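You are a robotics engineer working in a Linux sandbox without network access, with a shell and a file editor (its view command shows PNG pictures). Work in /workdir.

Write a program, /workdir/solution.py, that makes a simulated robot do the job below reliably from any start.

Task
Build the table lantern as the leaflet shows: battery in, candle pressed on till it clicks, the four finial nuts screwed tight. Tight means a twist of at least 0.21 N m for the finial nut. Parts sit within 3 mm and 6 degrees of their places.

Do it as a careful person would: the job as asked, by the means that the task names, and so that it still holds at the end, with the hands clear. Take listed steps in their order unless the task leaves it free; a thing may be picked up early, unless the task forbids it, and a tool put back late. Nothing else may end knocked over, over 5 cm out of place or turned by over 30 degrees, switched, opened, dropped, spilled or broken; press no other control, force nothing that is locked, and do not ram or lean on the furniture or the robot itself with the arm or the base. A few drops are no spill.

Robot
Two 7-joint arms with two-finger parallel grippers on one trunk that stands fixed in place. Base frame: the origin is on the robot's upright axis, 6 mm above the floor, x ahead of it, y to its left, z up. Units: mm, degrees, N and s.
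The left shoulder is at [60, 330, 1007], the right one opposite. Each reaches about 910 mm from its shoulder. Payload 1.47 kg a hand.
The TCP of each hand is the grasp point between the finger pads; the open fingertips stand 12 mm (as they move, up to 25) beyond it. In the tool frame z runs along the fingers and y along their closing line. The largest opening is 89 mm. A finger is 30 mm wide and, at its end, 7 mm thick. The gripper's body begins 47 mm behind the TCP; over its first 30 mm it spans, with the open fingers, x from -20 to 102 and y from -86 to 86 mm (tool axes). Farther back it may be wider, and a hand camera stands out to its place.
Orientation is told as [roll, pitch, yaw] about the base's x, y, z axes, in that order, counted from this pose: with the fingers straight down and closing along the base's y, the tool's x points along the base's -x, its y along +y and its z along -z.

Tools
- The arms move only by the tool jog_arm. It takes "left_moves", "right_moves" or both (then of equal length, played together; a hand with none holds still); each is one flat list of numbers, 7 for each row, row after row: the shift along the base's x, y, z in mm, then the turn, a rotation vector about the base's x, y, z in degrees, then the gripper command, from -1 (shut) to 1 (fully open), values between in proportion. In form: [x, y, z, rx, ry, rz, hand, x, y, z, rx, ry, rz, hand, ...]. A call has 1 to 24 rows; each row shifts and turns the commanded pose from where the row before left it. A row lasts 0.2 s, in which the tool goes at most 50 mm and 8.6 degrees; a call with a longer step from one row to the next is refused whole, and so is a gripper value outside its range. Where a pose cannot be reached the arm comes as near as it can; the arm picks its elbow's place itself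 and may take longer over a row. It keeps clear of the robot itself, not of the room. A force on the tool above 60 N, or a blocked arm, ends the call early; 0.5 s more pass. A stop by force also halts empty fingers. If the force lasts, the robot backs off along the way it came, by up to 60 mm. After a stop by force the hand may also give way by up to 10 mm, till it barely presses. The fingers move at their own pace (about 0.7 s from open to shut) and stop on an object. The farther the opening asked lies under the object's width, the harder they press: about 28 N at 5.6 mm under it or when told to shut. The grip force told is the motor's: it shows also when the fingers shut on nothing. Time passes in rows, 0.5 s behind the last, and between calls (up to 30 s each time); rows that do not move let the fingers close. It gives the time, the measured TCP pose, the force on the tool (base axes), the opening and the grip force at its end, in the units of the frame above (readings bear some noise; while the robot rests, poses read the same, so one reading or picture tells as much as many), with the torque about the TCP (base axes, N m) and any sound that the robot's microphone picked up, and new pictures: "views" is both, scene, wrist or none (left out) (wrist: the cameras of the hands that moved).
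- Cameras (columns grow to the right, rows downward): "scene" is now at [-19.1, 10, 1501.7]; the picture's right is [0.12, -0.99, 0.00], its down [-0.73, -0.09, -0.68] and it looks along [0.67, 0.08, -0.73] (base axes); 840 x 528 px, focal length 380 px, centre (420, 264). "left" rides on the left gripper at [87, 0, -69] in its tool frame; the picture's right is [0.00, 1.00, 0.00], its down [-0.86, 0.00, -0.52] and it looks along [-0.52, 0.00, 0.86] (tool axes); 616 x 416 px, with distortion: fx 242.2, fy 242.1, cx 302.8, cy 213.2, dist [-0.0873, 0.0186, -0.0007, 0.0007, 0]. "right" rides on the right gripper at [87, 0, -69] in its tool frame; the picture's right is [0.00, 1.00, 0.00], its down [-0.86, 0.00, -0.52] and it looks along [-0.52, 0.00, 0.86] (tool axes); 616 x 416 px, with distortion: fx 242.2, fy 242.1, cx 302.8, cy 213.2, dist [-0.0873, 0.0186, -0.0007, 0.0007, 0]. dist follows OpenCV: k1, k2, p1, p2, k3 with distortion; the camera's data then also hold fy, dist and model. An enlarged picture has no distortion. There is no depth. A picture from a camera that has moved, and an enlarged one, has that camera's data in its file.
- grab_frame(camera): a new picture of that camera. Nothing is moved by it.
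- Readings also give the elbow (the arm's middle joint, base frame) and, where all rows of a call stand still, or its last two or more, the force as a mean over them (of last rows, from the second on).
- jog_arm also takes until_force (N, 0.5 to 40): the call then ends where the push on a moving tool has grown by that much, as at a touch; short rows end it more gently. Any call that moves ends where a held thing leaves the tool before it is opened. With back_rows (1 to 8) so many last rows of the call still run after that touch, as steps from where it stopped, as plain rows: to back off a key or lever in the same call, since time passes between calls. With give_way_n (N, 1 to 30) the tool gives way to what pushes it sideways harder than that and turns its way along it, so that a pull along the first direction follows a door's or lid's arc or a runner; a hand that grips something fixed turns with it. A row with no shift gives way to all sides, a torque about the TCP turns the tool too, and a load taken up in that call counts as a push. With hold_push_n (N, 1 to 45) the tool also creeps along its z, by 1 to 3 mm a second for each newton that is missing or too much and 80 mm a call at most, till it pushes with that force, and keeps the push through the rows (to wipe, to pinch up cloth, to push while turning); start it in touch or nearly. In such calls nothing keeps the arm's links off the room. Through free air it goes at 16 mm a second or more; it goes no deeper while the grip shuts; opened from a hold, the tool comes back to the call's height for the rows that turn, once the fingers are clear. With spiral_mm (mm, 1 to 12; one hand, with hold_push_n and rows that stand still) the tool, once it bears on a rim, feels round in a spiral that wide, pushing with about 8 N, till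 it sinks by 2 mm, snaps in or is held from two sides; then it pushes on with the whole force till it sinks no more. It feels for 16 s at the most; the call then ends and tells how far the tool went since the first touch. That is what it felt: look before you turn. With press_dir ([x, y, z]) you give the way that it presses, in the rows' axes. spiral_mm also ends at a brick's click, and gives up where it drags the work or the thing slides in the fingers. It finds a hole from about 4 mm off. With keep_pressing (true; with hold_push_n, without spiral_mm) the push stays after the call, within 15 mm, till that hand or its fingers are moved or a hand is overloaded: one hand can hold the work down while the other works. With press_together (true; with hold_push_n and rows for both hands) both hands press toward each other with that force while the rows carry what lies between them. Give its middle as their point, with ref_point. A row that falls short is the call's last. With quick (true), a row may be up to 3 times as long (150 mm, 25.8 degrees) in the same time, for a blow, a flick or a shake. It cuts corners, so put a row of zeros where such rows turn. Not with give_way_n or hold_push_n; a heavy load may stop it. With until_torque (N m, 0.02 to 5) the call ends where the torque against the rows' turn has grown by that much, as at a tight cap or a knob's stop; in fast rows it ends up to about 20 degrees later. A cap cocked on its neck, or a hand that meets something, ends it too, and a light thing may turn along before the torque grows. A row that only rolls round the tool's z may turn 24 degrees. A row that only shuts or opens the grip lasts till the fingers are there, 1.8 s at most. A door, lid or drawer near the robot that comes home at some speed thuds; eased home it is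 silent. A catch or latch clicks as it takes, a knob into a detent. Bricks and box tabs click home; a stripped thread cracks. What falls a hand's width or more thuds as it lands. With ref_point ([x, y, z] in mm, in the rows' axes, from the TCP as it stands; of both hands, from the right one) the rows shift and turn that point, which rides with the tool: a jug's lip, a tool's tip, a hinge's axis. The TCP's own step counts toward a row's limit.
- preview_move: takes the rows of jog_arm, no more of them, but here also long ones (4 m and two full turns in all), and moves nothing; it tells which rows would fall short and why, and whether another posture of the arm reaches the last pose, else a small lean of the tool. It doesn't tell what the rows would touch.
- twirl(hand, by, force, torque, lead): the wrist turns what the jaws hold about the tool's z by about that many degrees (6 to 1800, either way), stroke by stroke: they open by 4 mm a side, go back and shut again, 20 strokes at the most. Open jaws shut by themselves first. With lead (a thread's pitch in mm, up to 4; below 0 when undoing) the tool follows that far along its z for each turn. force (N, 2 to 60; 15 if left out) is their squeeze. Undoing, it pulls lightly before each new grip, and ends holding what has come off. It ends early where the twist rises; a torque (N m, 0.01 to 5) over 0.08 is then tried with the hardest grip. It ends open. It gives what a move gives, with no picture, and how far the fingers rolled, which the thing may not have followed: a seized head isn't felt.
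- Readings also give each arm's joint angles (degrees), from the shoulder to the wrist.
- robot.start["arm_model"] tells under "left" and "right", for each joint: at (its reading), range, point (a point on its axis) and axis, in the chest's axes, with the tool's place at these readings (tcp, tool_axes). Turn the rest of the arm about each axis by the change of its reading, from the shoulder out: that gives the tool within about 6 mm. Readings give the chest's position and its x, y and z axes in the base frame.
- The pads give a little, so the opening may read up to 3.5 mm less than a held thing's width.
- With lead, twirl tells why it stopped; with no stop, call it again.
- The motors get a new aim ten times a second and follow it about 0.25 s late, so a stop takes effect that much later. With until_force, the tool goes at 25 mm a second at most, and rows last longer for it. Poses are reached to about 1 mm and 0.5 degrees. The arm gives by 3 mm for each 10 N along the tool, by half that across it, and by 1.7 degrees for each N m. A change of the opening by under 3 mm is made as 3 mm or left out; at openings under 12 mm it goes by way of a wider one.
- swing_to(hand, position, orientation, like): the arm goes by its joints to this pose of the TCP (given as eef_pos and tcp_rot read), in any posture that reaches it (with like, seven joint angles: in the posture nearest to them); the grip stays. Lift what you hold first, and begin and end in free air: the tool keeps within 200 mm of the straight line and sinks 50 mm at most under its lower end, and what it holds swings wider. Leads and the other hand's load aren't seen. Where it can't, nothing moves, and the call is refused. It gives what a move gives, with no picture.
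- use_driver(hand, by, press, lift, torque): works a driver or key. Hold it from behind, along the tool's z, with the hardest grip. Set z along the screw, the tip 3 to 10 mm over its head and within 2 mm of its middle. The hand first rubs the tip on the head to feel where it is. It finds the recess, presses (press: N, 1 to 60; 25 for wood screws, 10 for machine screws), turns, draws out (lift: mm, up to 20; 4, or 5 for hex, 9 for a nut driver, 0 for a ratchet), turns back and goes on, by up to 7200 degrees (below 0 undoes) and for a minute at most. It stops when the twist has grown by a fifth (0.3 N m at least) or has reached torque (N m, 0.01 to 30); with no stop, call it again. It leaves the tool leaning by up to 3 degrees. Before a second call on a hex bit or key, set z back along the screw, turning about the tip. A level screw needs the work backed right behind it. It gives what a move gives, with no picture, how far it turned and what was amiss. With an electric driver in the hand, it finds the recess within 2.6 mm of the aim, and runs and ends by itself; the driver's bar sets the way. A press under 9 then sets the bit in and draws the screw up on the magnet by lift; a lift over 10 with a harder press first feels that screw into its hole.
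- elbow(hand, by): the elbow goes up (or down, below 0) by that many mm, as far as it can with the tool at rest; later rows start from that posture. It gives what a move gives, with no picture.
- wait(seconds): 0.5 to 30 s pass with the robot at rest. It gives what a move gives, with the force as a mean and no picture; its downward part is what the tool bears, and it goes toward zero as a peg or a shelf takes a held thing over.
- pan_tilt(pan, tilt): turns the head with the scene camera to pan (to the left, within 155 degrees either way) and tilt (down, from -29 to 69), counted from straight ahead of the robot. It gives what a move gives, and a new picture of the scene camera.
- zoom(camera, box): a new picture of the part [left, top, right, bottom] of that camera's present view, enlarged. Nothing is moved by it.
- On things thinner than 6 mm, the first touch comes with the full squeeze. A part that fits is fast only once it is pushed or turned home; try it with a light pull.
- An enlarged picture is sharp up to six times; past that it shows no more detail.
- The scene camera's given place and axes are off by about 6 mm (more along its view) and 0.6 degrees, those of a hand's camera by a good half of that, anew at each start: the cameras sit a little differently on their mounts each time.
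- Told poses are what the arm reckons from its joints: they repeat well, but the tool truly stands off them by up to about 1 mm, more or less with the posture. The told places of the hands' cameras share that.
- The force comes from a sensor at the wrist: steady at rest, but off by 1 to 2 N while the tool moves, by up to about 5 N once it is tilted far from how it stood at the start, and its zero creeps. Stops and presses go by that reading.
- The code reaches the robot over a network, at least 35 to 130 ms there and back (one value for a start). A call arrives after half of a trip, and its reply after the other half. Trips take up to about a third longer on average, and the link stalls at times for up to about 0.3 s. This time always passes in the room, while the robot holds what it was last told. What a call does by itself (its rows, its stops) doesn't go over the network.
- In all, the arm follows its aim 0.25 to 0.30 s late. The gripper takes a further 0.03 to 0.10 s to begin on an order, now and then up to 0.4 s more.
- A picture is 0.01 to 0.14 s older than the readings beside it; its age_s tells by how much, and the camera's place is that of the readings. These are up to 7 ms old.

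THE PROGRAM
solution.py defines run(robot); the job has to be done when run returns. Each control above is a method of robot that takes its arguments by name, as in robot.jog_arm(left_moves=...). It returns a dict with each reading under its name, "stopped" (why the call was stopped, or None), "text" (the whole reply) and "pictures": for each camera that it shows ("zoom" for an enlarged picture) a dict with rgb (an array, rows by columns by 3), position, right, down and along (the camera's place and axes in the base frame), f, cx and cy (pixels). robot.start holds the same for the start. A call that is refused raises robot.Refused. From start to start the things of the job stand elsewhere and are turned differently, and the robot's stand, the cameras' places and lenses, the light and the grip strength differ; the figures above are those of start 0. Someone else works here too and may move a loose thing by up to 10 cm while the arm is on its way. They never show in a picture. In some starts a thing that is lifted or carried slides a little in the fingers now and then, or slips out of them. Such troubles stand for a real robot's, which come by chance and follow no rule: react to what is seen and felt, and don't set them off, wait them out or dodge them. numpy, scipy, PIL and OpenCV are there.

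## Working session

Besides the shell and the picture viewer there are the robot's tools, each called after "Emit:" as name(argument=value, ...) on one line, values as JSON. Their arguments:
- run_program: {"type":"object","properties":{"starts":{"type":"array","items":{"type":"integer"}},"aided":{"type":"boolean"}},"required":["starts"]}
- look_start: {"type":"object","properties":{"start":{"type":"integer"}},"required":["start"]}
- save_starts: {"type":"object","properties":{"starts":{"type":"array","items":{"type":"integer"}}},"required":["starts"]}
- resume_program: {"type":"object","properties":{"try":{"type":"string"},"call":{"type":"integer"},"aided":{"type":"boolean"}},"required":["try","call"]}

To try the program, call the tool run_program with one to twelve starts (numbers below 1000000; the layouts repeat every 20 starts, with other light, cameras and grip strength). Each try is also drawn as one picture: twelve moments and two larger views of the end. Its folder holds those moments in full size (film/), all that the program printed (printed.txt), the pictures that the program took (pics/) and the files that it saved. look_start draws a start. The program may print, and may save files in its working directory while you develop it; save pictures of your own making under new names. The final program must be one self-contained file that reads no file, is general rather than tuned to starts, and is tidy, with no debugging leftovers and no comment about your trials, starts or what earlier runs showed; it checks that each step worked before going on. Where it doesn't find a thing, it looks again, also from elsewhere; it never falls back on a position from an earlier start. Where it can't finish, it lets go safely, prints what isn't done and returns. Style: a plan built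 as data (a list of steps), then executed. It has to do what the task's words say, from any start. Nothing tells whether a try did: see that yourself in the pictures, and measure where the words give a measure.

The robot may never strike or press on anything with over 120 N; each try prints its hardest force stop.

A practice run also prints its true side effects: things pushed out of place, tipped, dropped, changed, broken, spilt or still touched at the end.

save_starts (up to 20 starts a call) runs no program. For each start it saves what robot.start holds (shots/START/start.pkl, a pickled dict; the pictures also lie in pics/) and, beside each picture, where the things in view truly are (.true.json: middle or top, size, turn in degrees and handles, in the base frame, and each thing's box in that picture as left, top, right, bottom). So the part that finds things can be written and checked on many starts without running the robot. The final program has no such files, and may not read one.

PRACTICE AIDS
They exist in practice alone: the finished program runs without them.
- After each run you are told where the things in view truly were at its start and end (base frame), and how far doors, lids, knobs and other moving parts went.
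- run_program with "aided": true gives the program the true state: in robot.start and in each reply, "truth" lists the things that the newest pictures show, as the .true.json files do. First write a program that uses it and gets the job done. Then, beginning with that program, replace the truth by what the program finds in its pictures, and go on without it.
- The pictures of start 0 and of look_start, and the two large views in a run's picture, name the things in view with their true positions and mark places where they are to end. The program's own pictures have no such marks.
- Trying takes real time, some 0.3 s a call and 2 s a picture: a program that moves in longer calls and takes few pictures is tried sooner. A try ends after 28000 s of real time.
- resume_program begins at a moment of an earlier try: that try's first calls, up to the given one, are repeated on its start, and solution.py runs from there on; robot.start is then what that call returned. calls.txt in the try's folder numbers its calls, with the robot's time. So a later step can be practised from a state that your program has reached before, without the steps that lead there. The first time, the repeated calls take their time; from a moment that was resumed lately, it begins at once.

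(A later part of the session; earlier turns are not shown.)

```bash
cd /workdir; cat dev/src/50_job.py dev/src/60_take.py
```

```text
# ---------------------------------------------------------------- what is known about the table

SEEN, CLEARLY_SEEN = 0.45, 0.6          # least support for a thing to count as seen
STANDING = (5, 5, 0.5, 0, 0, 5)         # spread of a thing that stands at a known height
TABLE_SEARCH = upright(700, 0, 740)     # middle of the room in which the kit is first looked for
EDGE = Shape(4).line((0, -110, 0), (0, 110, 0))


class Job:
    def __init__(self, robot):
        self.link = Link(robot)
        self.hands = {side: Hand(self.link, side) for side in ("left", "right")}
        self.cameras = {side: Camera(self.link, side, hand) for side, hand in self.hands.items()}
        self.cameras["scene"] = Camera(self.link, "scene")
        self.lantern, self.stores, self.loose = None, {}, []
        self.table, self.edge, self.workplace = None, None, None
        self.busy = None

    def things(self, but=None):
        return [thing for thing in (self.lantern, *self.stores.values(), *self.loose) if thing not in (None, but)]

    def use(self, side):
        """The hand on this side, with the other one out of its way."""
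        if self.busy not in (None, side):
            self.rest()
        self.busy = side
        return self.hands[side]

    def rest(self):
        if self.busy:
            hand = self.hands[self.busy]
            hand.travel(hand.parking, self.things())
            self.busy = None

    def look(self, camera, points, margin=8.0):
        screens = [hand.body(with_camera=side != camera) for side, hand in self.hands.items() if side in (camera, self.busy)]
        return self.cameras[camera].view(np.reshape(points, (-1, 3)), screens, margin)

    def look_from(self, hand, target, distance, yaw, lean):
        """Brings the hand's camera to look at the target from this distance."""
        camera = self.cameras[hand.side].seat
        pose = pointing(yaw, lean)
        pose = shift(*(target - carry(pose @ camera, (0, 0, distance)))) @ pose
        hand.travel(hand.eased(pose, camera[:3, 3]), self.things())
        self.link("wait", seconds=0.5)


def level(pose):
    return upright(*pose[:3, 3], yaw_of(pose))


def discover(job, shape, name):
    """Finds a large thing anywhere on the table with the head camera."""
    scene = job.cameras["scene"]
    for pan, swing in ((0, 30), (15, 90), (-15, 180)):
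        if pan:
            scene.note(job.link("pan_tilt", pan=pan, tilt=48)["pictures"]["scene"])
        middle = TABLE_SEARCH if job.table is None else upright(*TABLE_SEARCH[:2, 3], job.table)
        view = job.look("scene", carry(middle, [(250 * i, 580 * j, 0) for i, j in CORNERS]))
        poses = [middle @ turn(z=yaw) for yaw in range(-swing, swing + 1, 6)]
        for _, pose in search(view, shape, poses, (240, 540), 6, keep=3):
            body = Body(shape, pose)
            if track([job.look("scene", body.corners, 20)], body, [], 12, 6, (5, 5, 2, 0, 0, 5)) > SEEN:
                return body
    raise Setback(f"the {name} was not found")


def survey(job):
    """Finds the base, the tray, the rack and the table's near edge."""
    for hand in job.hands.values():
        hand.park()
    job.cameras["scene"].note(job.link("pan_tilt", pan=0, tilt=48)["pictures"]["scene"])
    job.lantern = base = discover(job, BASE, "base")
    hand = job.use("left")
    from_head = job.look("scene", base.corners, 20)
    hand.travel(shift(*(base.place + (-200, 60, 330))) @ pointing(-20, 45), [])
    job.look_from(hand, base.place + 60 * UP, 400, hand.outward(base.place), 50)
    from_hand = job.look("left", base.corners, 40)
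    before = base.pose
    if track([from_hand], base, [], 45, 4, (9, 9, 15, 0, 0, 5), rises=(-20, -10, 0, 10, 20)) < SEEN:
        raise Setback("the hand's camera does not see the base")
    from_head.mount.pose = inv(from_head.told) @ shift(*base.place - before[:3, 3]) @ from_head.pose
    fit([from_hand, from_head], [base.expect((3, 3, 3, 0, 0, 2))], cameras=[job.cameras["scene"]])
    job.table = base.place[2]
    job.edge = find_edge(job, hand)
    job.rest()
    for store, shape in (("tray", TRAY), ("rack", RACK)):
        job.stores[store] = discover(job, stocked(store, shape), store)


def find_edge(job, hand):
    """The table's near edge: the first long line on the way from the base to the robot."""
    for back in (270, 340):
        edge = upright(job.lantern.place[0] - back, job.lantern.place[1] / 2, job.table)
        job.look_from(hand, edge[:3, 3], 400, 0, 10)
        view = job.look(hand.side, carry(edge, [(110 * i, 120 * j, 0) for i, j in CORNERS]))
        lines = search(view, EDGE, [edge @ turn(z=yaw) for yaw in range(-12, 13)], (100, 0.5), 2, keep=8)
        lines = [pose for score, pose in lines if score > 0.6]
        if lines:
            return max(lines, key=lambda pose: pose[0, 3])
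    raise Setback("the table's edge was not found")


def find_lantern(job, camera=None):
    """Brings the lantern's pose up to date, wherever it has gone."""
    lantern, before, trials = job.lantern, job.lantern.pose, []
    for reach, swing in ((12, 6), (36, 18), (130, 45)):
        lantern.pose = before
        views = [job.look(name, lantern.corners, reach) for name in ("scene", camera) if name]
        trials.append((track(views, lantern, job.things(), reach, swing, STANDING), lantern.pose))
        if trials[-1][0] > CLEARLY_SEEN:
            break
    share, lantern.pose = max(trials, key=lambda trial: trial[0])
    if share < SEEN:
        lantern.pose = before
        raise Setback("the lantern was not found")


# ---------------------------------------------------------------- drawing the base within reach

TRAIL = 0.0042      # degrees by which the base swings round for each mm of pull and mm of lever


def choose_workplace(job):
    """Near the table's edge, between the arms and clear of the tray and the rack."""
    places = []
    for y in range(-40, 101, 5):
        x = max(carry(job.edge, (0, y + side - job.edge[1, 3], 0))[0] for side in (-75, 75)) + 82
        pose = upright(max(x, 560), y, job.table)
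        room = min(Body(BASE, pose).gap(job.stores.values(), 40), 40)
        places.append((room - abs(y - 20) / 2, pose))
    return max(places, key=lambda place: place[0])[1]


def rod_grasp(job, rod, pull):
    """A hand and a pose from which to pinch this rod low down and pull it; lower than that, the base won't tip."""
    options = []
    for side, yaw, lean in itertools.product(job.hands, range(-45, 46, 15), (62, 68)):
        hand = job.hands[side]
        pose = shift(*rod) @ pointing(yaw, lean) @ shift(z=-10)
        back = carry(turn(z=yaw), (-55, 0, 15))
        stations = [shift(*offset) @ pose for offset in (0 * back, back, pull, pull + back)]
        if all(hand.reaches(station) for station in stations):
            room = min(hand.body(station, 35).gap(job.things(job.lantern), 25) for station in stations)
            room = min(room, hand.body(pose, 35).gap([job.lantern], 25) + 15)
            options.append((room + 6 * (side == job.busy) - abs(yaw) / 15 - lean / 6, room, side, pose, back))
    _, room, side, pose, back = max(options, key=lambda option: option[0], default=(0, 0, None, None, None))
    if room < 5:
        raise Setback("no hand can get at the base")
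    return job.use(side), pose, back


def draw_base(job):
    """Walks the base to the workplace, pulling its two near rods in turn."""
    job.workplace = choose_workplace(job)
    lantern, height = job.lantern, 70
    for _ in range(24):
        find_lantern(job, job.busy)
        square = upright(*lantern.place, wrap(yaw_of(lantern.pose), 90))
        near = [(-ROD, ROD, height), (-ROD, -ROD, height)]
        rods = carry(square, near)
        lags = (carry(job.workplace, near) - rods) * (1, 1, 0)
        first, second = np.argsort(-norm(lags, axis=1))
        if norm(lags[first]) < 10:
            job.rest()
            return
        pull = lags[first] * min(1, 1 - (norm(lags[second]) - 36) / norm(lags[first]))
        hand, pose, back = rod_grasp(job, rods[first], pull)
        hand.grip(35)
        if norm(hand.pose[:3, 3] - pose[:3, 3]) < 160 and hand.pose[0, 3] < pose[0, 3] - 20:
            hand.follow([shift(*back) @ pose], 25)
        else:
            hand.travel(shift(*back) @ pose, job.things())
        if hand.follow([pose], 12, until_force=5):
            height = min(height + 4, 82)
        else:
            hand.grip(0)
            if 3 < hand.opening < 9:
                hand.move(pull, 10)
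                swing = TRAIL * np.cross(rods[first] - lantern.place, pull)[2]
                lantern.pose = shift(*rods[first] + pull) @ turn(z=swing) @ shift(*-rods[first]) @ lantern.pose
            hand.grip(35)
        hand.move(back, 20)
    raise Setback("the base does not come to the workplace")


def calibrate(job):
    """Learns how the three cameras sit on their mounts from several views of the base, the tray and the rack."""
    lantern, views = job.lantern, []
    for side, store in (("left", "tray"), ("right", "rack")):
        hand, camera, own = job.use(side), job.cameras[side], []
        for roll, lean, distance in ((0, 60, 330), (-100, 8, 290), (0, 8, 290), (100, 8, 290)):
            job.look_from(hand, lantern.place + 70 * UP, distance, hand.outward(lantern.place) + roll, lean)
            sag = Unknown(spread=(0.4, 0.4, 0.4, 0.05, 0.05, 0.05))
            for points in (lantern.corners, lantern.corners[::2]):
                own.append(job.look(side, points))
                own[-1].sag = sag
        fit(own, [lantern.expect((4, 4, 4, 0, 0, 2))], job.things(), slack=6, cameras=[camera])
        if support(own, lantern) < SEEN:
            camera.mount.pose = np.eye(4)
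            find_lantern(job)
            raise Setback("the base is not where it was")
        whole = job.stores[store]
        job.look_from(hand, whole.place + 30 * UP, 380, hand.outward(whole.place), 25)
        own.append(job.look(side, whole.corners, 15))
        whole.pose = upright(*whole.place[:2], lantern.place[2], yaw_of(whole.pose))
        if track(own[-1:], whole, [lantern], 16, 2, STANDING) < SEEN:
            raise Setback(f"the {store} is not where it was")
        own[-1].sag.expect((0.4, 0.4, 0.4, 0.05, 0.05, 0.05))
        views += own
    job.rest()
    bodies = [lantern, *job.stores.values()]
    from_head = [job.look("scene", body.corners, 15) for body in bodies]
    fit(from_head, [body.expect((0,) * 6) for body in bodies], slack=8, cameras=[job.cameras["scene"]])
    fit(views + from_head, [body.expect((2, 2, 1, 0, 0, 1)) for body in bodies], slack=2, cameras=job.cameras.values())
    job.table = lantern.place[2]
    job.stores = {"tray": Body(TRAY, job.stores["tray"].pose), "rack": Body(RACK, job.stores["rack"].pose)}
    job.loose = [Part(kind, job.stores[kind.store].pose @ home) for kind in KINDS for home in kind.homes]
# ---------------------------------------------------------------- choosing a grip and taking a part

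@dataclass
class Way:
    """How a part is handled: its pose in the tool frame, and how it is turned when taken and when put."""
    hold: np.ndarray
    take: np.ndarray
    put: np.ndarray = None
    fall: float = 0.0


def hold_for(kind, grip, lean):
    middle = (kind.tips + kind.shoulder) / 2
    depth = (middle - kind.tips - 16 * np.sin(np.radians(lean))) / np.cos(np.radians(lean))
    return inv(shift(*grip, middle) @ pointing(0, lean) @ shift(z=depth - fingertips(kind.width)))


def turns_of(kind):
    return [turn(z=angle) for angle in range(0, 360, 360 // (kind.fold or 12))]


def merit(job, part, tool, rise=0.0):
    """How well the part's hand can stand at this pose and rise from it; None where it cannot."""
    hand, things = job.hands[part.kind.hand], job.things(part)
    top = shift(z=rise) @ tool
    if not (hand.reaches(tool) and hand.reaches(top)):
        return None
    room = hand.body(shift(z=8) @ tool, part.kind.gape).gap(things, 10)
    if room < 4 or hand.body(tool, part.kind.gape).gap(things, 2) < 1.2:
        return None
    return 3 * room + min(hand.slack(tool), hand.slack(top), 25) - abs(hand.roll(tool)) / 10


def best_of(options):
    """The option of the highest merit among (merit, option) pairs, or None."""
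    return max((pair for pair in options if pair[0] is not None), key=lambda pair: pair[0], default=(None, None))[1]


def best_take(job, part, hold, pose):
    """Boards sit loosely in their slots, so the hand may tip them a little toward itself."""
    for tips in ((0,), (-3, 3), (-6, 6)) if part.kind.store == "rack" else ((0,),):
        takes = [spin @ turn(x=tip) for spin in turns_of(part.kind) for tip in tips]
        take = best_of((merit(job, part, pose @ take @ inv(hold), 12), take) for take in takes)
        if take is not None:
            return take
    return None


def best_put(job, part, hold, seat):
    kind, hand = part.kind, job.hands[part.kind.hand]
    for fall in np.arange(0, kind.fall + 1, 5):
        tools = [(job.lantern.pose @ seat @ put @ shift(z=fall + 3 * (fall > 0)) @ inv(hold), put) for put in turns_of(kind)]
        put = best_of((merit(job, part, shift(z=-3 * (fall > 0)) @ tool, kind.entry + 6 - fall), put) for tool, put in tools)
        if put is not None:
            return put, fall + 3 * (fall > 0)
    return None, 0


def plan_way(job, part, seat, pose):
    """A way to take the part at this pose and to seat it, or None."""
    for lean, grip in itertools.product(part.kind.leans, part.kind.grips):
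        hold = hold_for(part.kind, grip, lean)
        put, fall = best_put(job, part, hold, seat)
        take = None if put is None else best_take(job, part, hold, pose)
        if take is not None:
            return Way(hold, take, put, fall)
    return None


def free_spots(job, part):
    """Empty places in the part's store, the nearest first."""
    kind, store = part.kind, job.stores[part.kind.store]
    spots = [store.pose @ home for home in kind.homes]
    if kind.store == "tray":
        inset = TRAY.corners[-1, :2] - kind.shape.corners[-1, :2] - 4
        spots += [store.pose @ shift(x, y, PLATE) for x in np.arange(-inset[0], inset[0], 12) for y in np.arange(-inset[1], inset[1], 12)]
    others = [other for other in job.loose if other is not part]
    for spot in sorted(spots, key=lambda spot: norm(spot[:3, 3] - part.place)):
        if Body(kind.shape, spot).gap(others, 9) >= 8:
            yield spot


def plan_nearer(job, part, seat):
    """A way to take the part with a leaning hand and to stand it where it can be gripped for its seat."""
    for lean, grip in itertools.product(range(0, 31, 5), part.kind.grips):
        hold = hold_for(part.kind, grip, lean)
        take = best_take(job, part, hold, level(part.pose))
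        for spot in free_spots(job, part) if take is not None else ():
            put = best_of((merit(job, part, spot @ put @ inv(hold), 12), put) for put in turns_of(part.kind))
            hand = job.hands[part.kind.hand]
            if put is not None and hand.slack(spot @ inv(hold_for(part.kind, grip, 0))) > MARGIN + 12 and plan_way(job, part, seat, spot):
                return Way(hold, take, spot @ put)
    raise Setback(f"no grip was found for the {part.kind.name}")


def sight_loose(job, hand, part):
    """Looks at a waiting part from above; tells whether it is about where it was thought to be."""
    kind, before = part.kind, part.pose
    view = job.look(hand.side, part.corners, 10)
    spread = (4, 4, 0.4, 3 * (kind.store == "rack"), 0, 5 * (kind.fold > 0))
    part.pose = level(before)
    if track([view], part, job.things(), 8, 5 * (kind.fold > 0), spread) > SEEN:
        return True
    part.pose = before
    return False


def take(job, part, way):
    """Picks the part up."""
    kind, hand = part.kind, job.use(part.kind.hand)
    over = shift(z=kind.shape.corners[-1, 2] - kind.tips + 20)
    hand.grip(kind.gape)
    hand.travel(hand.eased(level(part.pose) @ way.take @ over @ inv(way.hold), way.hold[:3, 3]), job.things())
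    job.link("wait", seconds=0.5)
    if not sight_loose(job, hand, part):
        raise Setback(f"the {kind.name} is not where it was")
    pose = level(part.pose) @ way.take
    tool = pose @ inv(way.hold)
    if hand.follow([pose @ over @ shift(z=-14) @ inv(way.hold), tool], 5, until_force=5):
        hand.move(over[:3, 3])
        raise Setback(f"the fingers met something above the {kind.name}")
    hand.settle(tool, tolerance=0.5)
    hand.grip(0)
    if not kind.width - 4 < hand.opening < kind.width + 2:
        hand.grip(kind.gape)
        hand.move(over[:3, 3])
        raise Setback(f"the fingers did not close on the {kind.name}")
    job.loose.remove(part)
    hand.load, hand.hold = part, inv(hand.pose) @ pose
    hand.hold[1, 3] = way.hold[1, 3]
    hand.move(14 * pose[:3, 2], 5)


def let_go(hand):
    part, hand.load = hand.load, None
    hand.grip(part.kind.gape)
    return part


def stand_down(job, hand, spot):
    """Stands the held part on a free spot."""
    hand.travel(hand.eased(shift(z=16) @ spot @ inv(hand.hold), hand.hold[:3, 3]), job.things())
    hand.follow([shift(z=2) @ spot @ inv(hand.hold)], 4, until_force=4)
    hand.move((0, 0, -5), 1, until_force=3)
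    part = let_go(hand)
    part.pose = upright(*part.place[:2], spot[2, 3], yaw_of(part.pose))
    job.loose.insert(0, part)


def fetch(job, kind, seat):
    """Takes a part of this kind in a grip that suits the seat; returns the way."""
    for _ in range(3):
        parts = [part for part in job.loose if part.kind is kind]
        for part in parts:
            way = plan_way(job, part, seat, level(part.pose))
            if way:
                take(job, part, way)
                return way
        way = plan_nearer(job, parts[0], seat)
        take(job, parts[0], way)
        stand_down(job, job.hands[kind.hand], way.put)
    raise Setback(f"the {kind.name} stays out of reach")
```

```bash
cd /workdir; cat dev/src/70_seat.py dev/src/90_plan.py; echo ------; cat dev/t_dev.py; echo -----; cat dev/c.py dev/res.sh dev/lg.sh dev/build.py dev/replay.py; ls runs; ls runs/* | head -60
```

```text
# ---------------------------------------------------------------- seating a part

def sight_load(job, hand, seat, close):
    """Measures the held part and the lantern in the same two pictures."""
    part, lantern = hand.load, job.lantern
    job.link("wait", seconds=0.5)
    part.pose = hand.pose @ hand.hold
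    mouth = carry(lantern.pose @ seat @ shift(z=part.kind.entry), part.shape.corners[::2])
    points = np.r_[part.corners[::2] if close else part.corners, mouth]
    views = [job.look(hand.side, points, 14), job.look("scene", np.r_[part.corners, mouth], 30)]
    views[1].sag.expect((0.7, 0.7, 0.7, 0, 0, 0))
    free = 0.3 if close else 1.0
    part.expect(free * np.array([2, 2, 2, 1.5, 1.5, 1.5 * (part.kind.fold > 0)]))
    lantern.expect((1, 1, 0.6, 0, 0, 0.4))
    fit(views, [part, lantern], job.loose, slack=1.5 if close else 3)
    hand.hold = inv(hand.pose) @ part.pose


def height_over(job, part, seat):
    return (inv(job.lantern.pose @ seat) @ part.pose)[2, 3]


def start_in(job, hand, seat):
    """Brings the held part over its seat and a little way into what guides it."""
    kind = hand.load.kind

    def tool_at(height):
        return job.lantern.pose @ seat @ shift(z=height) @ inv(hand.hold)

    clear = BASE.corners[-1, 2] + 18 - seat[2, 3]
    hand.travel(hand.eased(tool_at(clear), hand.hold[:3, 3]), job.things())
    sight_load(job, hand, seat, close=False)
    way = [hand.eased(tool_at(height), hand.hold[:3, 3]) for height in np.linspace(clear, kind.entry + 10, 5)]
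    if hand.follow(way, 5, until_force=5):
        raise Setback(f"the {kind.name} met something on its way down")
    sight_load(job, hand, seat, close=True)
    hand.follow([hand.eased(tool_at(kind.entry + 2.5), hand.hold[:3, 3])], 4)
    hand.settle(tool_at(kind.entry + 2), hand.hold[:3, 3])
    log("settled", to_vector(inv(job.lantern.pose @ seat) @ hand.load.pose))
    if hand.move((0, 0, -6), 1, until_force=3) and height_over(job, hand.load, seat) > kind.entry - 2 and kind not in (NUT, BATTERY, CANDLE):
        log("blocked", height_over(job, hand.load, seat) - kind.entry)
        hand.jog([np.zeros(6)] * 2, hold_push_n=5, spiral_mm=2.5, press_dir=[0, 0, -1])
    log("entered", height_over(job, hand.load, seat) - kind.entry, to_vector(inv(job.lantern.pose @ seat) @ hand.load.pose))


def lower(job, hand, seat, fall):
    """Lowers the held part along its guide; returns how high over its seat it is then."""
    far = height_over(job, hand.load, seat) - max(fall, 6)
    if far < 1 or not hand.move((0, 0, -far), 5, until_force=6):
        if not fall:
            hand.move((0, 0, -9), 1, until_force=4)
    log("lowered", to_vector(inv(job.lantern.pose @ seat) @ hand.load.pose))
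    return height_over(job, hand.load, seat)


def set_home(job, hand, seat, fall):
    if lower(job, hand, seat, fall) > fall + 2:
        raise Setback(f"the {hand.load.kind.name} does not go down")
    return let_go(hand)


def click_home(job, hand, seat, fall):
    lower(job, hand, seat, fall)
    hand.move((0, 0, -14), 1, until_force=25)
    log("pressed", to_vector(inv(job.lantern.pose @ seat) @ hand.load.pose))
    return let_go(hand)


def screw_home(job, hand, seat, fall):
    part = hand.load
    for _ in range(4):
        reply = job.link("twirl", hand=hand.side, by=1800, force=20, torque=0.27, lead=1.0)
        part.pose = hand.pose @ hand.hold
        log("twirled", to_vector(inv(job.lantern.pose @ seat) @ part.pose))
        if reply["stopped"]:
            break
    return let_go(hand)


def check_seated(job, hand, part, seat):
    """Looks from above whether the part sits on its seat."""
    lantern = job.lantern
    clear = lantern.place[2] + max(lantern.shape.corners[-1, 2], seat[2, 3] + part.shape.corners[-1, 2]) + 45
    hand.follow([hand.eased(pose, (0, 0, 0)) for pose in stretch(hand.pose, shift(z=max(clear - hand.pose[2, 3], 10)) @ hand.pose)])
    job.link("wait", seconds=0.5)
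    part.pose = lantern.pose @ seat
    views = [job.look(name, part.corners, 30) for name in (hand.side, "scene")]
    views[1].sag.expect((0.7, 0.7, 0.7, 0, 0, 0))
    fit(views, [part.expect((1, 1, 3, 1, 1, 2 * (part.kind.fold > 0))), lantern.expect((1, 1, 0.6, 0, 0, 0.4))], slack=3)
    log("seated", part.kind.name, to_vector(inv(lantern.pose @ seat) @ part.pose), support(views, part, [lantern]))


def mount(job, kind, index, finish):
    """Fetches a part, seats it and checks it."""
    seat = kind.seats[index]
    way = fetch(job, kind, seat)
    hand = job.hands[kind.hand]
    start_in(job, hand, seat @ way.put)
    part = finish(job, hand, seat @ way.put, way.fall)
    check_seated(job, hand, part, seat)
    job.lantern.shape = Shape().include(job.lantern.shape).include(kind.shape, seat)
# ---------------------------------------------------------------- the plan

@dataclass
class Step:
    name: str
    action: callable
    arguments: tuple = ()


PLAN = [
    Step("find the kit", survey),
    Step("draw the base within reach", draw_base),
    Step("calibrate the cameras", calibrate),
    Step("battery in", mount, (BATTERY, 0, set_home)),
    Step("candle pressed on", mount, (CANDLE, 0, click_home)),
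    *(Step(f"post {index + 1}", mount, (POST, index, set_home)) for index in range(4)),
    *(Step(f"skirt board {index + 1}", mount, (SKIRT, index, set_home)) for index in range(4)),
    *(Step(f"lattice panel {index + 1}", mount, (PANEL, index, set_home)) for index in range(4)),
    Step("top frame", mount, (FRAME, 0, set_home)),
    *(Step(f"finial nut {index + 1} tight", mount, (NUT, index, screw_home)) for index in range(4)),
    Step("roof", mount, (ROOF, 0, set_home)),
    Step("hands clear", Job.rest),
]
ATTEMPTS = 3


def perform(job, step):
    for _ in range(ATTEMPTS):
        try:
            step.action(job, *step.arguments)
            return True
        except Setback as setback:
            print(f"{step.name}: {setback}")
    return False


def execute(job, plan):
    for index, step in enumerate(plan):
        if not perform(job, step):
            print("Not done:", "; ".join(left.name for left in plan[index:]))
            return
    print("The lantern is built.")


def run(robot):
    execute(Job(robot), PLAN)
------
# ======== development wrapper (not part of the final program)
import builtins as _bi, pickle as _pk, time as _time, sys as _sys, os as _os, io as _io, traceback as _tb
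np.set_printoptions(precision=2,suppress=True,linewidth=200)
_CFG={}
_N=[0]; _LOG=[None]; _JOB=[None]; _PICS=[True]
def log(*a):
    _bi.print("[%d]"%_N[0],*a,file=_LOG[0] or _sys.stdout,flush=True)
class _Rec:
    def __init__(s,robot):
        s.r=robot; s.start=robot.start; s.Refused=robot.Refused; s.f=open('rec.pkl','wb'); s.dump('start',{},robot.start)
    def dump(s,name,kw,r):
        r=dict(r)
        if 'pictures' in r:
            r['pictures']={k:{**v,'rgb':cv2.imencode('.png',np.asarray(v['rgb']),[cv2.IMWRITE_PNG_COMPRESSION,1])[1]} for k,v in r['pictures'].items()}
        _pk.dump((name,kw,r),s.f); s.f.flush()
    def __getattr__(s,name):
        def call(**kw):
            _N[0]+=1
            try: r=getattr(s.r,name)(**kw)
            except s.Refused as e:
                s.dump(name,kw,{'refused':str(e)}); log('REFUSED',name,e); raise
            s.dump(name,kw,r); _note(name,kw,r); return r
        return call
def _note(name,kw,r):
    if name in ('zoom','grab_frame','pan_tilt'): return
    side=kw.get('hand') or ('left' if 'left_moves' in kw else 'right' if 'right_moves' in kw else (_JOB[0].busy if _JOB[0] else None) or 'left')
    extra=[l for l in r.get('text','').split('\n') if not l.startswith(('t:','left_','right_','chest','head','left joints','right joints'))and l.strip()]
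    m=np.reshape(kw.get(side+'_moves',np.zeros(7)),(-1,7))
    log('  .',name[:5],side[0],len(m),m[:,:3].sum(0).round(1),{k:v for k,v in kw.items() if 'moves' not in k and k not in('hand','like','position','orientation')} or '','t',r['t'],r[side+'_eef_pos'],r[side+'_tcp_rot'],'F',r[side+'_contact_force'],'w',r[side+'_grip_width'],' | '.join(extra).replace("stopped in row","STOP").replace("the force on the tool changed by as much as was asked; the commanded pose now lies","")[:600])
def _overlay(view,bodies,others):
    im=cv2.resize((255*(view.rgb/255.)**0.7).astype(np.uint8),None,fx=1.5,fy=1.5,interpolation=cv2.INTER_CUBIC)
    for b,c in zip(bodies,itertools.cycle([(0,255,0),(0,200,255),(255,0,255)])):
        for u,v in view.pixels(carry(b.pose,view.visible(b,[*bodies,*others])[:,:3])):
            cv2.circle(im,(int(round(((u+.5)*1.5-.5)*16)),int(round(((v+.5)*1.5-.5)*16))),14,c,-1,cv2.LINE_AA,4)
    return im
def _dump(tag,views,bodies,others):
    if not _PICS[0]: return
    ims=[_overlay(v,bodies,others) for v in views[:3]]; h=max(i.shape[0] for i in ims)
    cv2.imwrite('dbg_%04d_%s.jpg'%(_N[0],tag),np.concatenate([np.pad(i,((0,h-len(i)),(0,0),(0,0))) for i in ims],1)[...,::-1],[cv2.IMWRITE_JPEG_QUALITY,88])
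def _name(b): return b.kind.name.split()[-1] if hasattr(b,'kind') else 'lantern' if _JOB[0] and b is _JOB[0].lantern else 'body'
_depth=[0]; _track=track; _fit=fit; _perform=perform
def track(views,body,others,*a,**k):
    _depth[0]+=1; before=body.pose
    try: s=_track(views,body,others,*a,**k)
    finally: _depth[0]-=1
    log('track',_name(body),a[:2],'sup %.2f'%s,to_vector(body.pose),'moved',to_vector(inv(before)@body.pose)); _dump('track',views,[body],others); return s
def fit(views,bodies,others=(),**k):
    before=[b.pose for b in bodies]; _fit(views,bodies,others,**k)
    if _depth[0]==0:
        for b,p in zip(bodies,before): log('fit',_name(b),'sup',np.array([support([v],b,[*bodies,*others],0) for v in views[:4]]),to_vector(b.pose),'moved',to_vector(inv(p)@b.pose))
        for c in k.get('cameras',()): log('   mount',c.name,to_vector(c.mount.pose))
        _dump('fit',views,bodies,others)
class _P(_pk.Pickler):
    def persistent_id(s,o):
        if isinstance(o,Link): return 'link'
        if isinstance(o,Kind): return 'kind:'+o.name
        if isinstance(o,type) and globals().get(o.__name__) is o and o.__module__==Job.__module__: return 'class:'+o.__name__
class _U(_pk.Unpickler):
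    def persistent_load(s,i):
        return s.link if i=='link' else [k for k in KINDS if k.name==i[5:]][0] if i.startswith('kind:') else globals()[i[6:]]
def perform(job,step):
    i=PLAN.index(step) if step in PLAN else -1
    with open('state_%02d.pkl'%i,'wb') as f: _P(f).dump((_N[0],job))
    log('STEP',i,step.name,'t',job.link.reading['t'],'cpu %.0f'%_time.process_time(),'real %.0f'%(_time.time()-_T0))
    return _perform(job,step)
def print(*a): log('SAY',*a); _sys.stdout.write(' '.join(map(str,a))[:150]+'\n')
def _restore(robot,path):
    u=_U(open(path,'rb')); u.link=Link(robot); _N[0],job=u.load(); return job
def _main(robot,cfg):
    global _T0
    _T0=_time.time(); first=0
    if cfg.get('state'): job=_restore(robot,cfg['state']); first=int(cfg['state'][-6:-4])
    else: job=Job(robot)
    _JOB[0]=job
    if cfg.get('pre'): cfg['pre'](job)
    execute(job,[s for i,s in enumerate(PLAN) if first<=i<cfg.get('until',99) and i not in cfg.get('skip',())])
    if cfg.get('post'): cfg['post'](job)
    log('END t',job.link.reading['t'],'cpu %.0f'%_time.process_time(),'real %.0f'%(_time.time()-_T0))
def run(robot):
    cv2.setNumThreads(1); _LOG[0]=open('log.txt','w'); _pk.dump({k:v for k,v in _CFG.items() if not callable(v)},open('cfg.pkl','wb'))
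    try: _main(_Rec(robot),_CFG)
    except Exception: log(_tb.format_exc()); _sys.stdout.write(_tb.format_exc()[-500:])
-----
_CFG.update(state="/workdir/runs/013_start1/state_03.pkl")
ATTEMPTS=1
def probe(limit):
    def finish(job,hand,seat,fall):
        for k in range(30):
            hand.jog([np.r_[0,0,-1,0,0,0]])
            log('probe h %.1f'%height_over(job,hand.load,seat),hand.force,hand.opening)
            if hand.force[2]>limit: break
        hand.move((0,0,0.25*hand.force[2]),2)
        return let_go(hand)
    return finish
PLAN[3].arguments=(BATTERY,0,probe(26)); PLAN[4].arguments=(CANDLE,0,probe(40))
#!/bin/bash
# res.sh RUN STEP [extra python]: builds solution.py to resume at that step's saved state; prints try and call
d=$(ls -d /workdir/runs/$1*); s=$(printf '%s/state_%02d.pkl' $d $2)
printf '_CFG.update(state="%s")\n%s\n' "$s" "$3" > /workdir/dev/c.py
cd /workdir/dev; python3 build.py t_dev.py c.py; echo $(basename $d) $(grep "STEP $2 " $d/log.txt | head -1)
#!/bin/bash
# lg.sh RUN FROMSTEP [TOSTEP] [width]
f=$(ls -d /workdir/runs/$1*)/log.txt
awk -v a=$2 -v b=${3:-$2} '/\] STEP /{s=$3} s>=a && s<=b' $f | sed 's/  */ /g; s/\[ /[/g; s/jog_a //' | cut -c1-${4:-230}
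"""python3 build.py [tail.py ...]: concatenates src/* (and dev tails) into solution.py"""
import glob,sys,os
here=os.path.dirname(os.path.abspath(__file__))
parts=[open(f).read().strip('\n') for f in sorted(glob.glob(here+'/src/*.py'))]
parts+=[open(os.path.join(here,f)).read().strip('\n') for f in sys.argv[1:]]
open(here+'/../solution.py','w').write('\n\n\n'.join(parts)+'\n')
compile(open(here+'/../solution.py').read(),'solution.py','exec')
print('built',sum(p.count('\n')+3 for p in parts),'lines')
"""python3 replay.py RUN [STEP [UNTIL]]: replays a recorded try offline with the present source (pictures go to /tmp/rp)"""
import glob,sys,os,pickle,numpy as np,cv2
here=os.path.dirname(os.path.abspath(__file__))
for f in sorted(glob.glob(here+'/src/*.py'))+[here+'/t_dev.py']: exec(compile(open(f).read(),f,'exec'))
class Diverged(BaseException): pass
def records(run):
    with open(run+'/rec.pkl','rb') as f:
        while True:
            try: yield pickle.load(f)
            except EOFError: return
def unpack(r):
    if 'pictures' in r: r['pictures']={k:{**v,'rgb':cv2.imdecode(v['rgb'],1)} for k,v in r['pictures'].items()}
    return r
class Replay:
    class Refused(Exception): pass
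    def __init__(s,run,skip=0):
        s.it=records(run); s.start=unpack(next(s.it)[2])
        for _ in range(skip): s.start={**s.start,**{k:v for k,v in next(s.it)[2].items() if k!='pictures'}}
    def __getattr__(s,name):
        def call(**kw):
            n,k,r=next(s.it,(None,None,None)); _N[0]+=1
            if n!=name or k.get('camera')!=kw.get('camera'): raise Diverged('%d: recorded %s, asked %s'%(_N[0],n,name))
            if 'refused' in r: raise s.Refused(r['refused'])
            if VERBOSE: _note(name,k,r)
            return unpack(r)
        return call
VERBOSE=False
def rundir(name): return glob.glob(here+'/../runs/'+name+'*')[0]
def restore(name,step):
    run_=rundir(name); cfg=pickle.load(open(run_+'/cfg.pkl','rb'))
    def count(p):
        u=_U(open(p,'rb')); u.link=None; return u.load()[0]
    path=run_+'/state_%02d.pkl'%step
    return Replay(run_,count(path)-(count(cfg['state']) if cfg.get('state') else 0)),path
def scratch():
    os.makedirs('/tmp/rp',exist_ok=True); os.chdir('/tmp/rp')
    for f in glob.glob('*'): os.remove(f)
if __name__=='__main__':
    a=sys.argv[1:]; step=int(a[1]) if len(a)>1 else 0
    robot,path=restore(a[0],step); scratch()
    try: _main(robot,{'state':path,'until':int(a[2]) if len(a)>2 else step+1})
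    except Diverged as e: log('DIVERGED',e)
002_start1
003_start7
004_start7
005_start7
006_start7
007_start7
008_start7
009_start7
010_start7
011_start0
011_start2
011_start4
011_start6
012_start0
013_start1
014_start1
015_start1
016_start1
runs/002_start1:
pics

runs/003_start7:
base.png
calls.txt
film
film.png
leaf.png
leaf1.png
leaf2.png
leaf3.png
leaf4.png
pics
printed.txt
rack.png
solution.py
tray.png

runs/004_start7:
calls.txt
film
film.png
pics
printed.txt
solution.py

runs/005_start7:
calls.txt
film
film.png
pics
printed.txt
solution.py

runs/006_start7:
calls.txt
film
film.png
pics
printed.txt
solution.py

runs/007_start7:
calls.txt
cand_a.json
cand_a.png
film
film.png
frame_a.json
frame_a.png
front_22.json
front_22.png
front_45.json
front_45.png
front_open.json
front_open.png
front_shut.json
front_shut.png
nuts_a.json
```

View /workdir/start0/pics/000_scene.png

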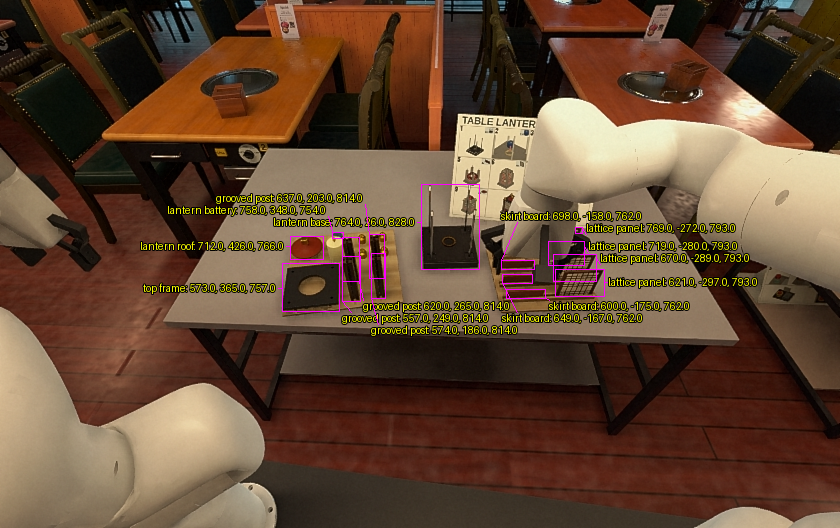

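View /workdir/runs/003_start7/leaf.png

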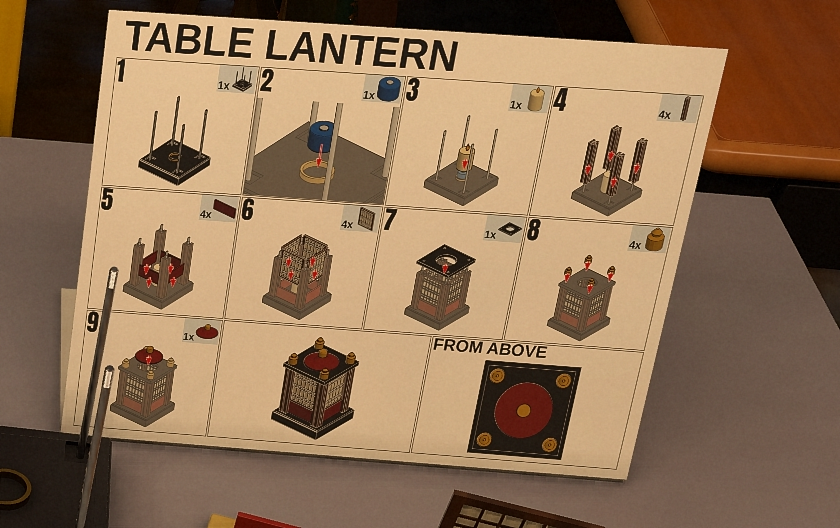

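```bash
cd /workdir; dev/lg.sh 016 5 6 260
```

```text
[241] STEP 5 post 1 t 327.4 cpu 3 real 130
[242] . l 1 [0. 0. 0.] t 328.9 [587.1, 24.8, 966.9] [0.1, -0.6, -177.1] F [0.0, 0.1, 0.2] w 37.8 
[243] . l 7 [-40.4 194.5 -20.8] t 330.9 [546.3, 219.5, 946.2] [0.1, 15.0, 179.3] F [-0.2, -0.5, 0.3] w 37.8 
[244] . wait l 1 [0. 0. 0.] {'seconds': 0.5} t 331.9 [546.4, 219.8, 946.2] [0.1, 15.0, 179.3] F [-0.3, -0.5, 0.2] w 37.8 
[245] track post (8, 5) sup 0.71 [550.05 220.56 757.79 -0. -0. -0.7 ] moved [-0.23 1.25 -0.1 -0. -0. -0.08]
[246] . l 11 [0.1 0.8 -50.2] {'until_force': 5} t 335.0 [546.9, 220.6, 896.1] [0.1, 15.0, 179.3] F [-0.1, -0.6, 0.5] w 37.8 
[247] . l 1 [0. 0. 0.] t 335.8 [546.9, 220.6, 896.0] [0.1, 15.0, 179.3] F [-0.2, -0.4, 0.4] w 37.8 
[248] . l 1 [0. 0. 0.] t 336.8 [546.9, 220.7, 896.0] [0.1, 15.0, 179.3] F [-0.1, -0.4, 0.6] w 22.1 
[249] . l 3 [0. 0. 14.] t 338.1 [546.3, 220.6, 909.8] [0.1, 15.0, 179.3] F [-0.4, -0.3, -0.3] w 22.1 
[250] . l 14 [91.7 -244.5 182.2] t 341.5 [638.7, -24.3, 1091.7] [0.0, 14.9, -176.9] F [0.0, -0.3, -0.1] w 22.1 
[251] . wait l 1 [0. 0. 0.] {'seconds': 0.5} t 342.5 [639.0, -24.1, 1092.2] [0.1, 14.9, -176.8] F [0.1, -0.3, -0.1] w 22.1 
[253] fit post sup [0.66 0.72] [641.78 -23.59 953.29 -0.11 0.31 2.94] moved [-0.11 0.59 -0.69 -0.11 0.21 -0.27]
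[253] fit lantern sup [0.82 0.8 ] [586.74 25.33 747.82 0. 0. 2.9 ] moved [0.24 0.16 0.06 0. -0. -0.14]
[254] . l 5 [-1.2 -0.7 -7.5] {'until_force': 5} t 344.6 [637.2, -25.0, 1085.0] [-0.4, 15.4, -177.0] F [0.0, -0.5, -0.1] w 22.1 
[255] . wait l 1 [0. 0. 0.] {'seconds': 0.5} t 345.7 [637.3, -25.0, 1085.2] [-0.4, 15.4, -177.0] F [0.1, -0.5, -0.2] w 22.1 
[257] fit post sup [0.7 0.73] [641.15 -23.83 946.38 0.47 -0.43 2.72] moved [-0.1 -0.57 0.05 0.08 -0.26 -0.14]
[257] fit lantern sup [0.8 0.81] [586.52 25.16 747.7 0. 0. 2.83] moved [-0.23 -0.16 -0.12 -0. -0. -0.07]
[258] . l 3 [0.9 0.8 -8.2] t 347.3 [638.7, -24.3, 1076.8] [0.0, 14.9, -176.8] F [0.0, -0.4, 0.1] w 22.1 
[259] . l 1 [0. 0. 0.] t 348.1 [638.7, -24.2, 1076.9] [0.0, 14.9, -176.8] F [0.2, -0.6, -0.2] w 22.1 
[260] . l 2 [-0.2 -0.1 -0.2] t 349.1 [638.6, -24.2, 1076.9] [0.0, 14.9, -176.8] F [0.1, -0.6, -0.1] w 22.1 
[260] settled [0.27 0.17 164.35 0.07 0.05 -0.02]
[261] . l 6 [0. 0. -6.] {'until_force': 3} t 350.9 [637.9, -24.0, 1070.4] [0.0, 14.9, -176.8] F [0.1, -0.4, -0.1] w 22.1 
[261] entered -4.150686254303423 [-0.42 0.4 157.85 0.07 0.05 -0.02]
[262] . l 24 [0. 0. -117.6] {'until_force': 6} t 356.3 [637.9, -23.8, 952.2] [0.0, 14.9, -176.8] F [-0.1, -0.7, 0.1] w 22.1 
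[263] . l 7 [0. 0. -34.3] {'until_force': 6} t 358.3 [638.0, -24.2, 918.4] [0.0, 14.9, -176.8] F [-0.2, -0.6, 0.3] w 22.1 
[264] . l 9 [0. 0. -9.] {'until_force': 4} t 361.0 [638.1, -24.6, 912.4] [0.0, 15.0, -176.8] F [0.3, -0.3, 0.5] w 22.1 STOP 9 (left hand): on the row's line, as far along as the tool got
[264] lowered [-0.01 -0.2 -0.15 0.07 -0.05 -0.02]
[265] . l 1 [0. 0. 0.] t 362.1 [638.1, -24.6, 912.4] [0.0, 15.0, -176.8] F [0.4, -0.3, 0.5] w 38.1 
[266] . l 2 [0. 0. 68.3] t 363.1 [637.8, -24.0, 979.9] [0.0, 14.9, -176.9] F [0.2, -0.6, -0.7] w 38.1 
[267] . wait l 1 [0. 0. 0.] {'seconds': 0.5} t 364.2 [638.0, -24.0, 980.8] [0.0, 15.0, -176.8] F [0.2, -0.3, 0.2] w 38.1 
[269] fit post sup [0.79 0.74] [640.55 -24.43 773.44 0. 0.2 2.96] moved [-0.49 -0.2 -0.25 0.01 0.2 0.13]
[269] fit lantern sup [0.74 0.81] [586.91 24.94 747.63 0. 0. 3.05] moved [0.38 -0.24 -0.06 -0. 0. 0.21]
[269] seated post [-1.07 -0.15 -0.19 0.01 0.2 -0.09] 0.7623893999676846
[269] STEP 6 post 2 t 364.2 cpu 5 real 169
[270] . l 11 [-87. 308.3 -38. ] t 367.5 [550.3, 284.2, 943.1] [0.0, 0.0, 179.4] F [0.5, -0.3, 0.8] w 38.1 
[271] . wait l 1 [0. 0. 0.] {'seconds': 0.5} t 368.6 [550.4, 284.5, 942.8] [0.0, 0.1, 179.4] F [0.4, 0.2, 0.4] w 38.1 
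[272] track post (8, 5) sup 0.74 [550.91 285.4 757.74 0. -0. -0.83] moved [-0.07 1.09 -0.15 0. -0. -0.21]
[273] . l 11 [0.5 0.9 -50.1] {'until_force': 5} t 371.6 [551.3, 285.1, 892.7] [0.0, 0.1, 179.4] F [0.5, -0.1, 0.4] w 38.1 
[274] . l 1 [0. 0. 0.] t 372.4 [551.3, 285.0, 893.1] [0.0, 0.1, 179.4] F [0.4, 0.0, 0.6] w 38.1 
[275] . l 2 [-0.2 0.2 -0.2] t 373.4 [551.3, 285.1, 893.1] [0.0, 0.1, 179.4] F [0.4, -0.1, 0.5] w 38.1 
[276] . l 1 [0. 0. 0.] t 374.6 [551.3, 285.1, 893.1] [0.0, 0.1, 179.4] F [0.4, 0.0, 0.5] w 22.1 
[277] . l 3 [0. 0. 14.] t 375.7 [551.0, 285.7, 906.0] [0.0, 0.1, 179.4] F [0.5, 0.0, -0.1] w 22.1 
[278] . l 14 [83.3 -205.1 183. ] t 379.1 [634.2, 80.1, 1089.0] [0.6, 0.8, -176.9] F [0.4, 0.1, -0.1] w 22.1 
[279] . wait l 1 [0. 0. 0.] {'seconds': 0.5} t 380.2 [634.2, 80.4, 1089.4] [0.6, 0.8, -176.8] F [0.1, 0.1, -0.3] w 22.1 
[281] fit post sup [0.67 0.71] [635.66 78.96 953.74 -0.65 -0.98 2.74] moved [0.11 -0.1 -0.31 -0.08 -0.26 -0.22]
[281] fit lantern sup [0.74 0.75] [586.18 24.7 747.39 0. 0. 3.08] moved [-0.74 -0.2 -0.24 0. 0. 0.03]
[282] . l 5 [2. -1. -8.3] {'until_force': 5} t 382.4 [636.8, 80.0, 1081.5] [0.1, -0.1, -176.3] F [0.2, 0.0, 0.0] w 22.1 
[283] . wait l 1 [0. 0. 0.] {'seconds': 0.5} t 383.4 [636.7, 79.9, 1081.4] [0.0, -0.2, -176.3] F [0.2, -0.1, 0.1] w 22.1 
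[285] fit post sup [0.79 0.71] [635.63 79.61 945.66 -0.21 -0.29 3.15] moved [-0.09 -0.12 -0.07 -0.14 -0.32 -0.09]
[285] fit lantern sup [0.77 0.77] [586.07 24.78 746.87 0. 0. 3.02] moved [-0.11 0.09 -0.52 -0. -0. -0.06]
[286] . l 3 [0.3 -0.6 -8.3] t 385.1 [636.8, 79.0, 1072.9] [0.0, -0.2, -176.9] F [0.5, 0.1, 0.0] w 22.1 
[287] . l 1 [0. 0. 0.] t 385.8 [636.8, 79.0, 1072.9] [0.0, -0.2, -176.9] F [0.4, 0.2, 0.1] w 22.1 
[288] . l 2 [-0.3 0.4 -0.2] t 386.8 [636.5, 79.9, 1072.5] [0.0, -0.2, -176.9] F [0.6, 0.0, 0.0] w 22.1 
[288] settled [0.18 0.16 163.89 -0.22 -0.28 -0.46]
[289] . l 6 [0. 0. -6.] {'until_force': 3} t 388.6 [636.7, 80.1, 1066.7] [0.0, -0.2, -176.9] F [0.4, 0.0, 0.0] w 22.1 
[289] entered -3.9130056581219606 [0.39 0.35 158.09 -0.22 -0.28 -0.46]
[290] . l 24 [0. 0. -117.7] {'until_force': 6} t 394.0 [636.6, 79.8, 948.6] [-0.1, -0.5, -176.9] F [0.8, 0.1, 0.0] w 22.1 
[291] . l 7 [0. 0. -34.3] {'until_force': 6} t 396.0 [636.5, 79.6, 914.5] [-0.2, -0.6, -176.9] F [0.5, -0.1, 0.3] w 22.1 
[292] . l 9 [0. 0. -9.] {'until_force': 4} t 397.7 [636.5, 79.9, 913.1] [-0.1, -0.6, -176.9] F [0.6, -0.1, 0.2] w 22.1 STOP 5 (left hand): on the row's line, as far along as the tool got
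[292] lowered [-0.77 0.4 4.5 -0.12 0.12 -0.46]
[292] SAY post 2: the post does not go down
[292] SAY Not done: post 2; post 3; post 4; skirt board 1; skirt board 2; skirt board 3; skirt board 4; lattice panel 1; lattice panel 2; lattice panel 3; lattice panel 4; top frame; finial nut 1 tight; finial nut 2 tight; finial nut 3 tight; finial nut 4 tigh
[292] END t 397.7 cpu 6 real 208
```

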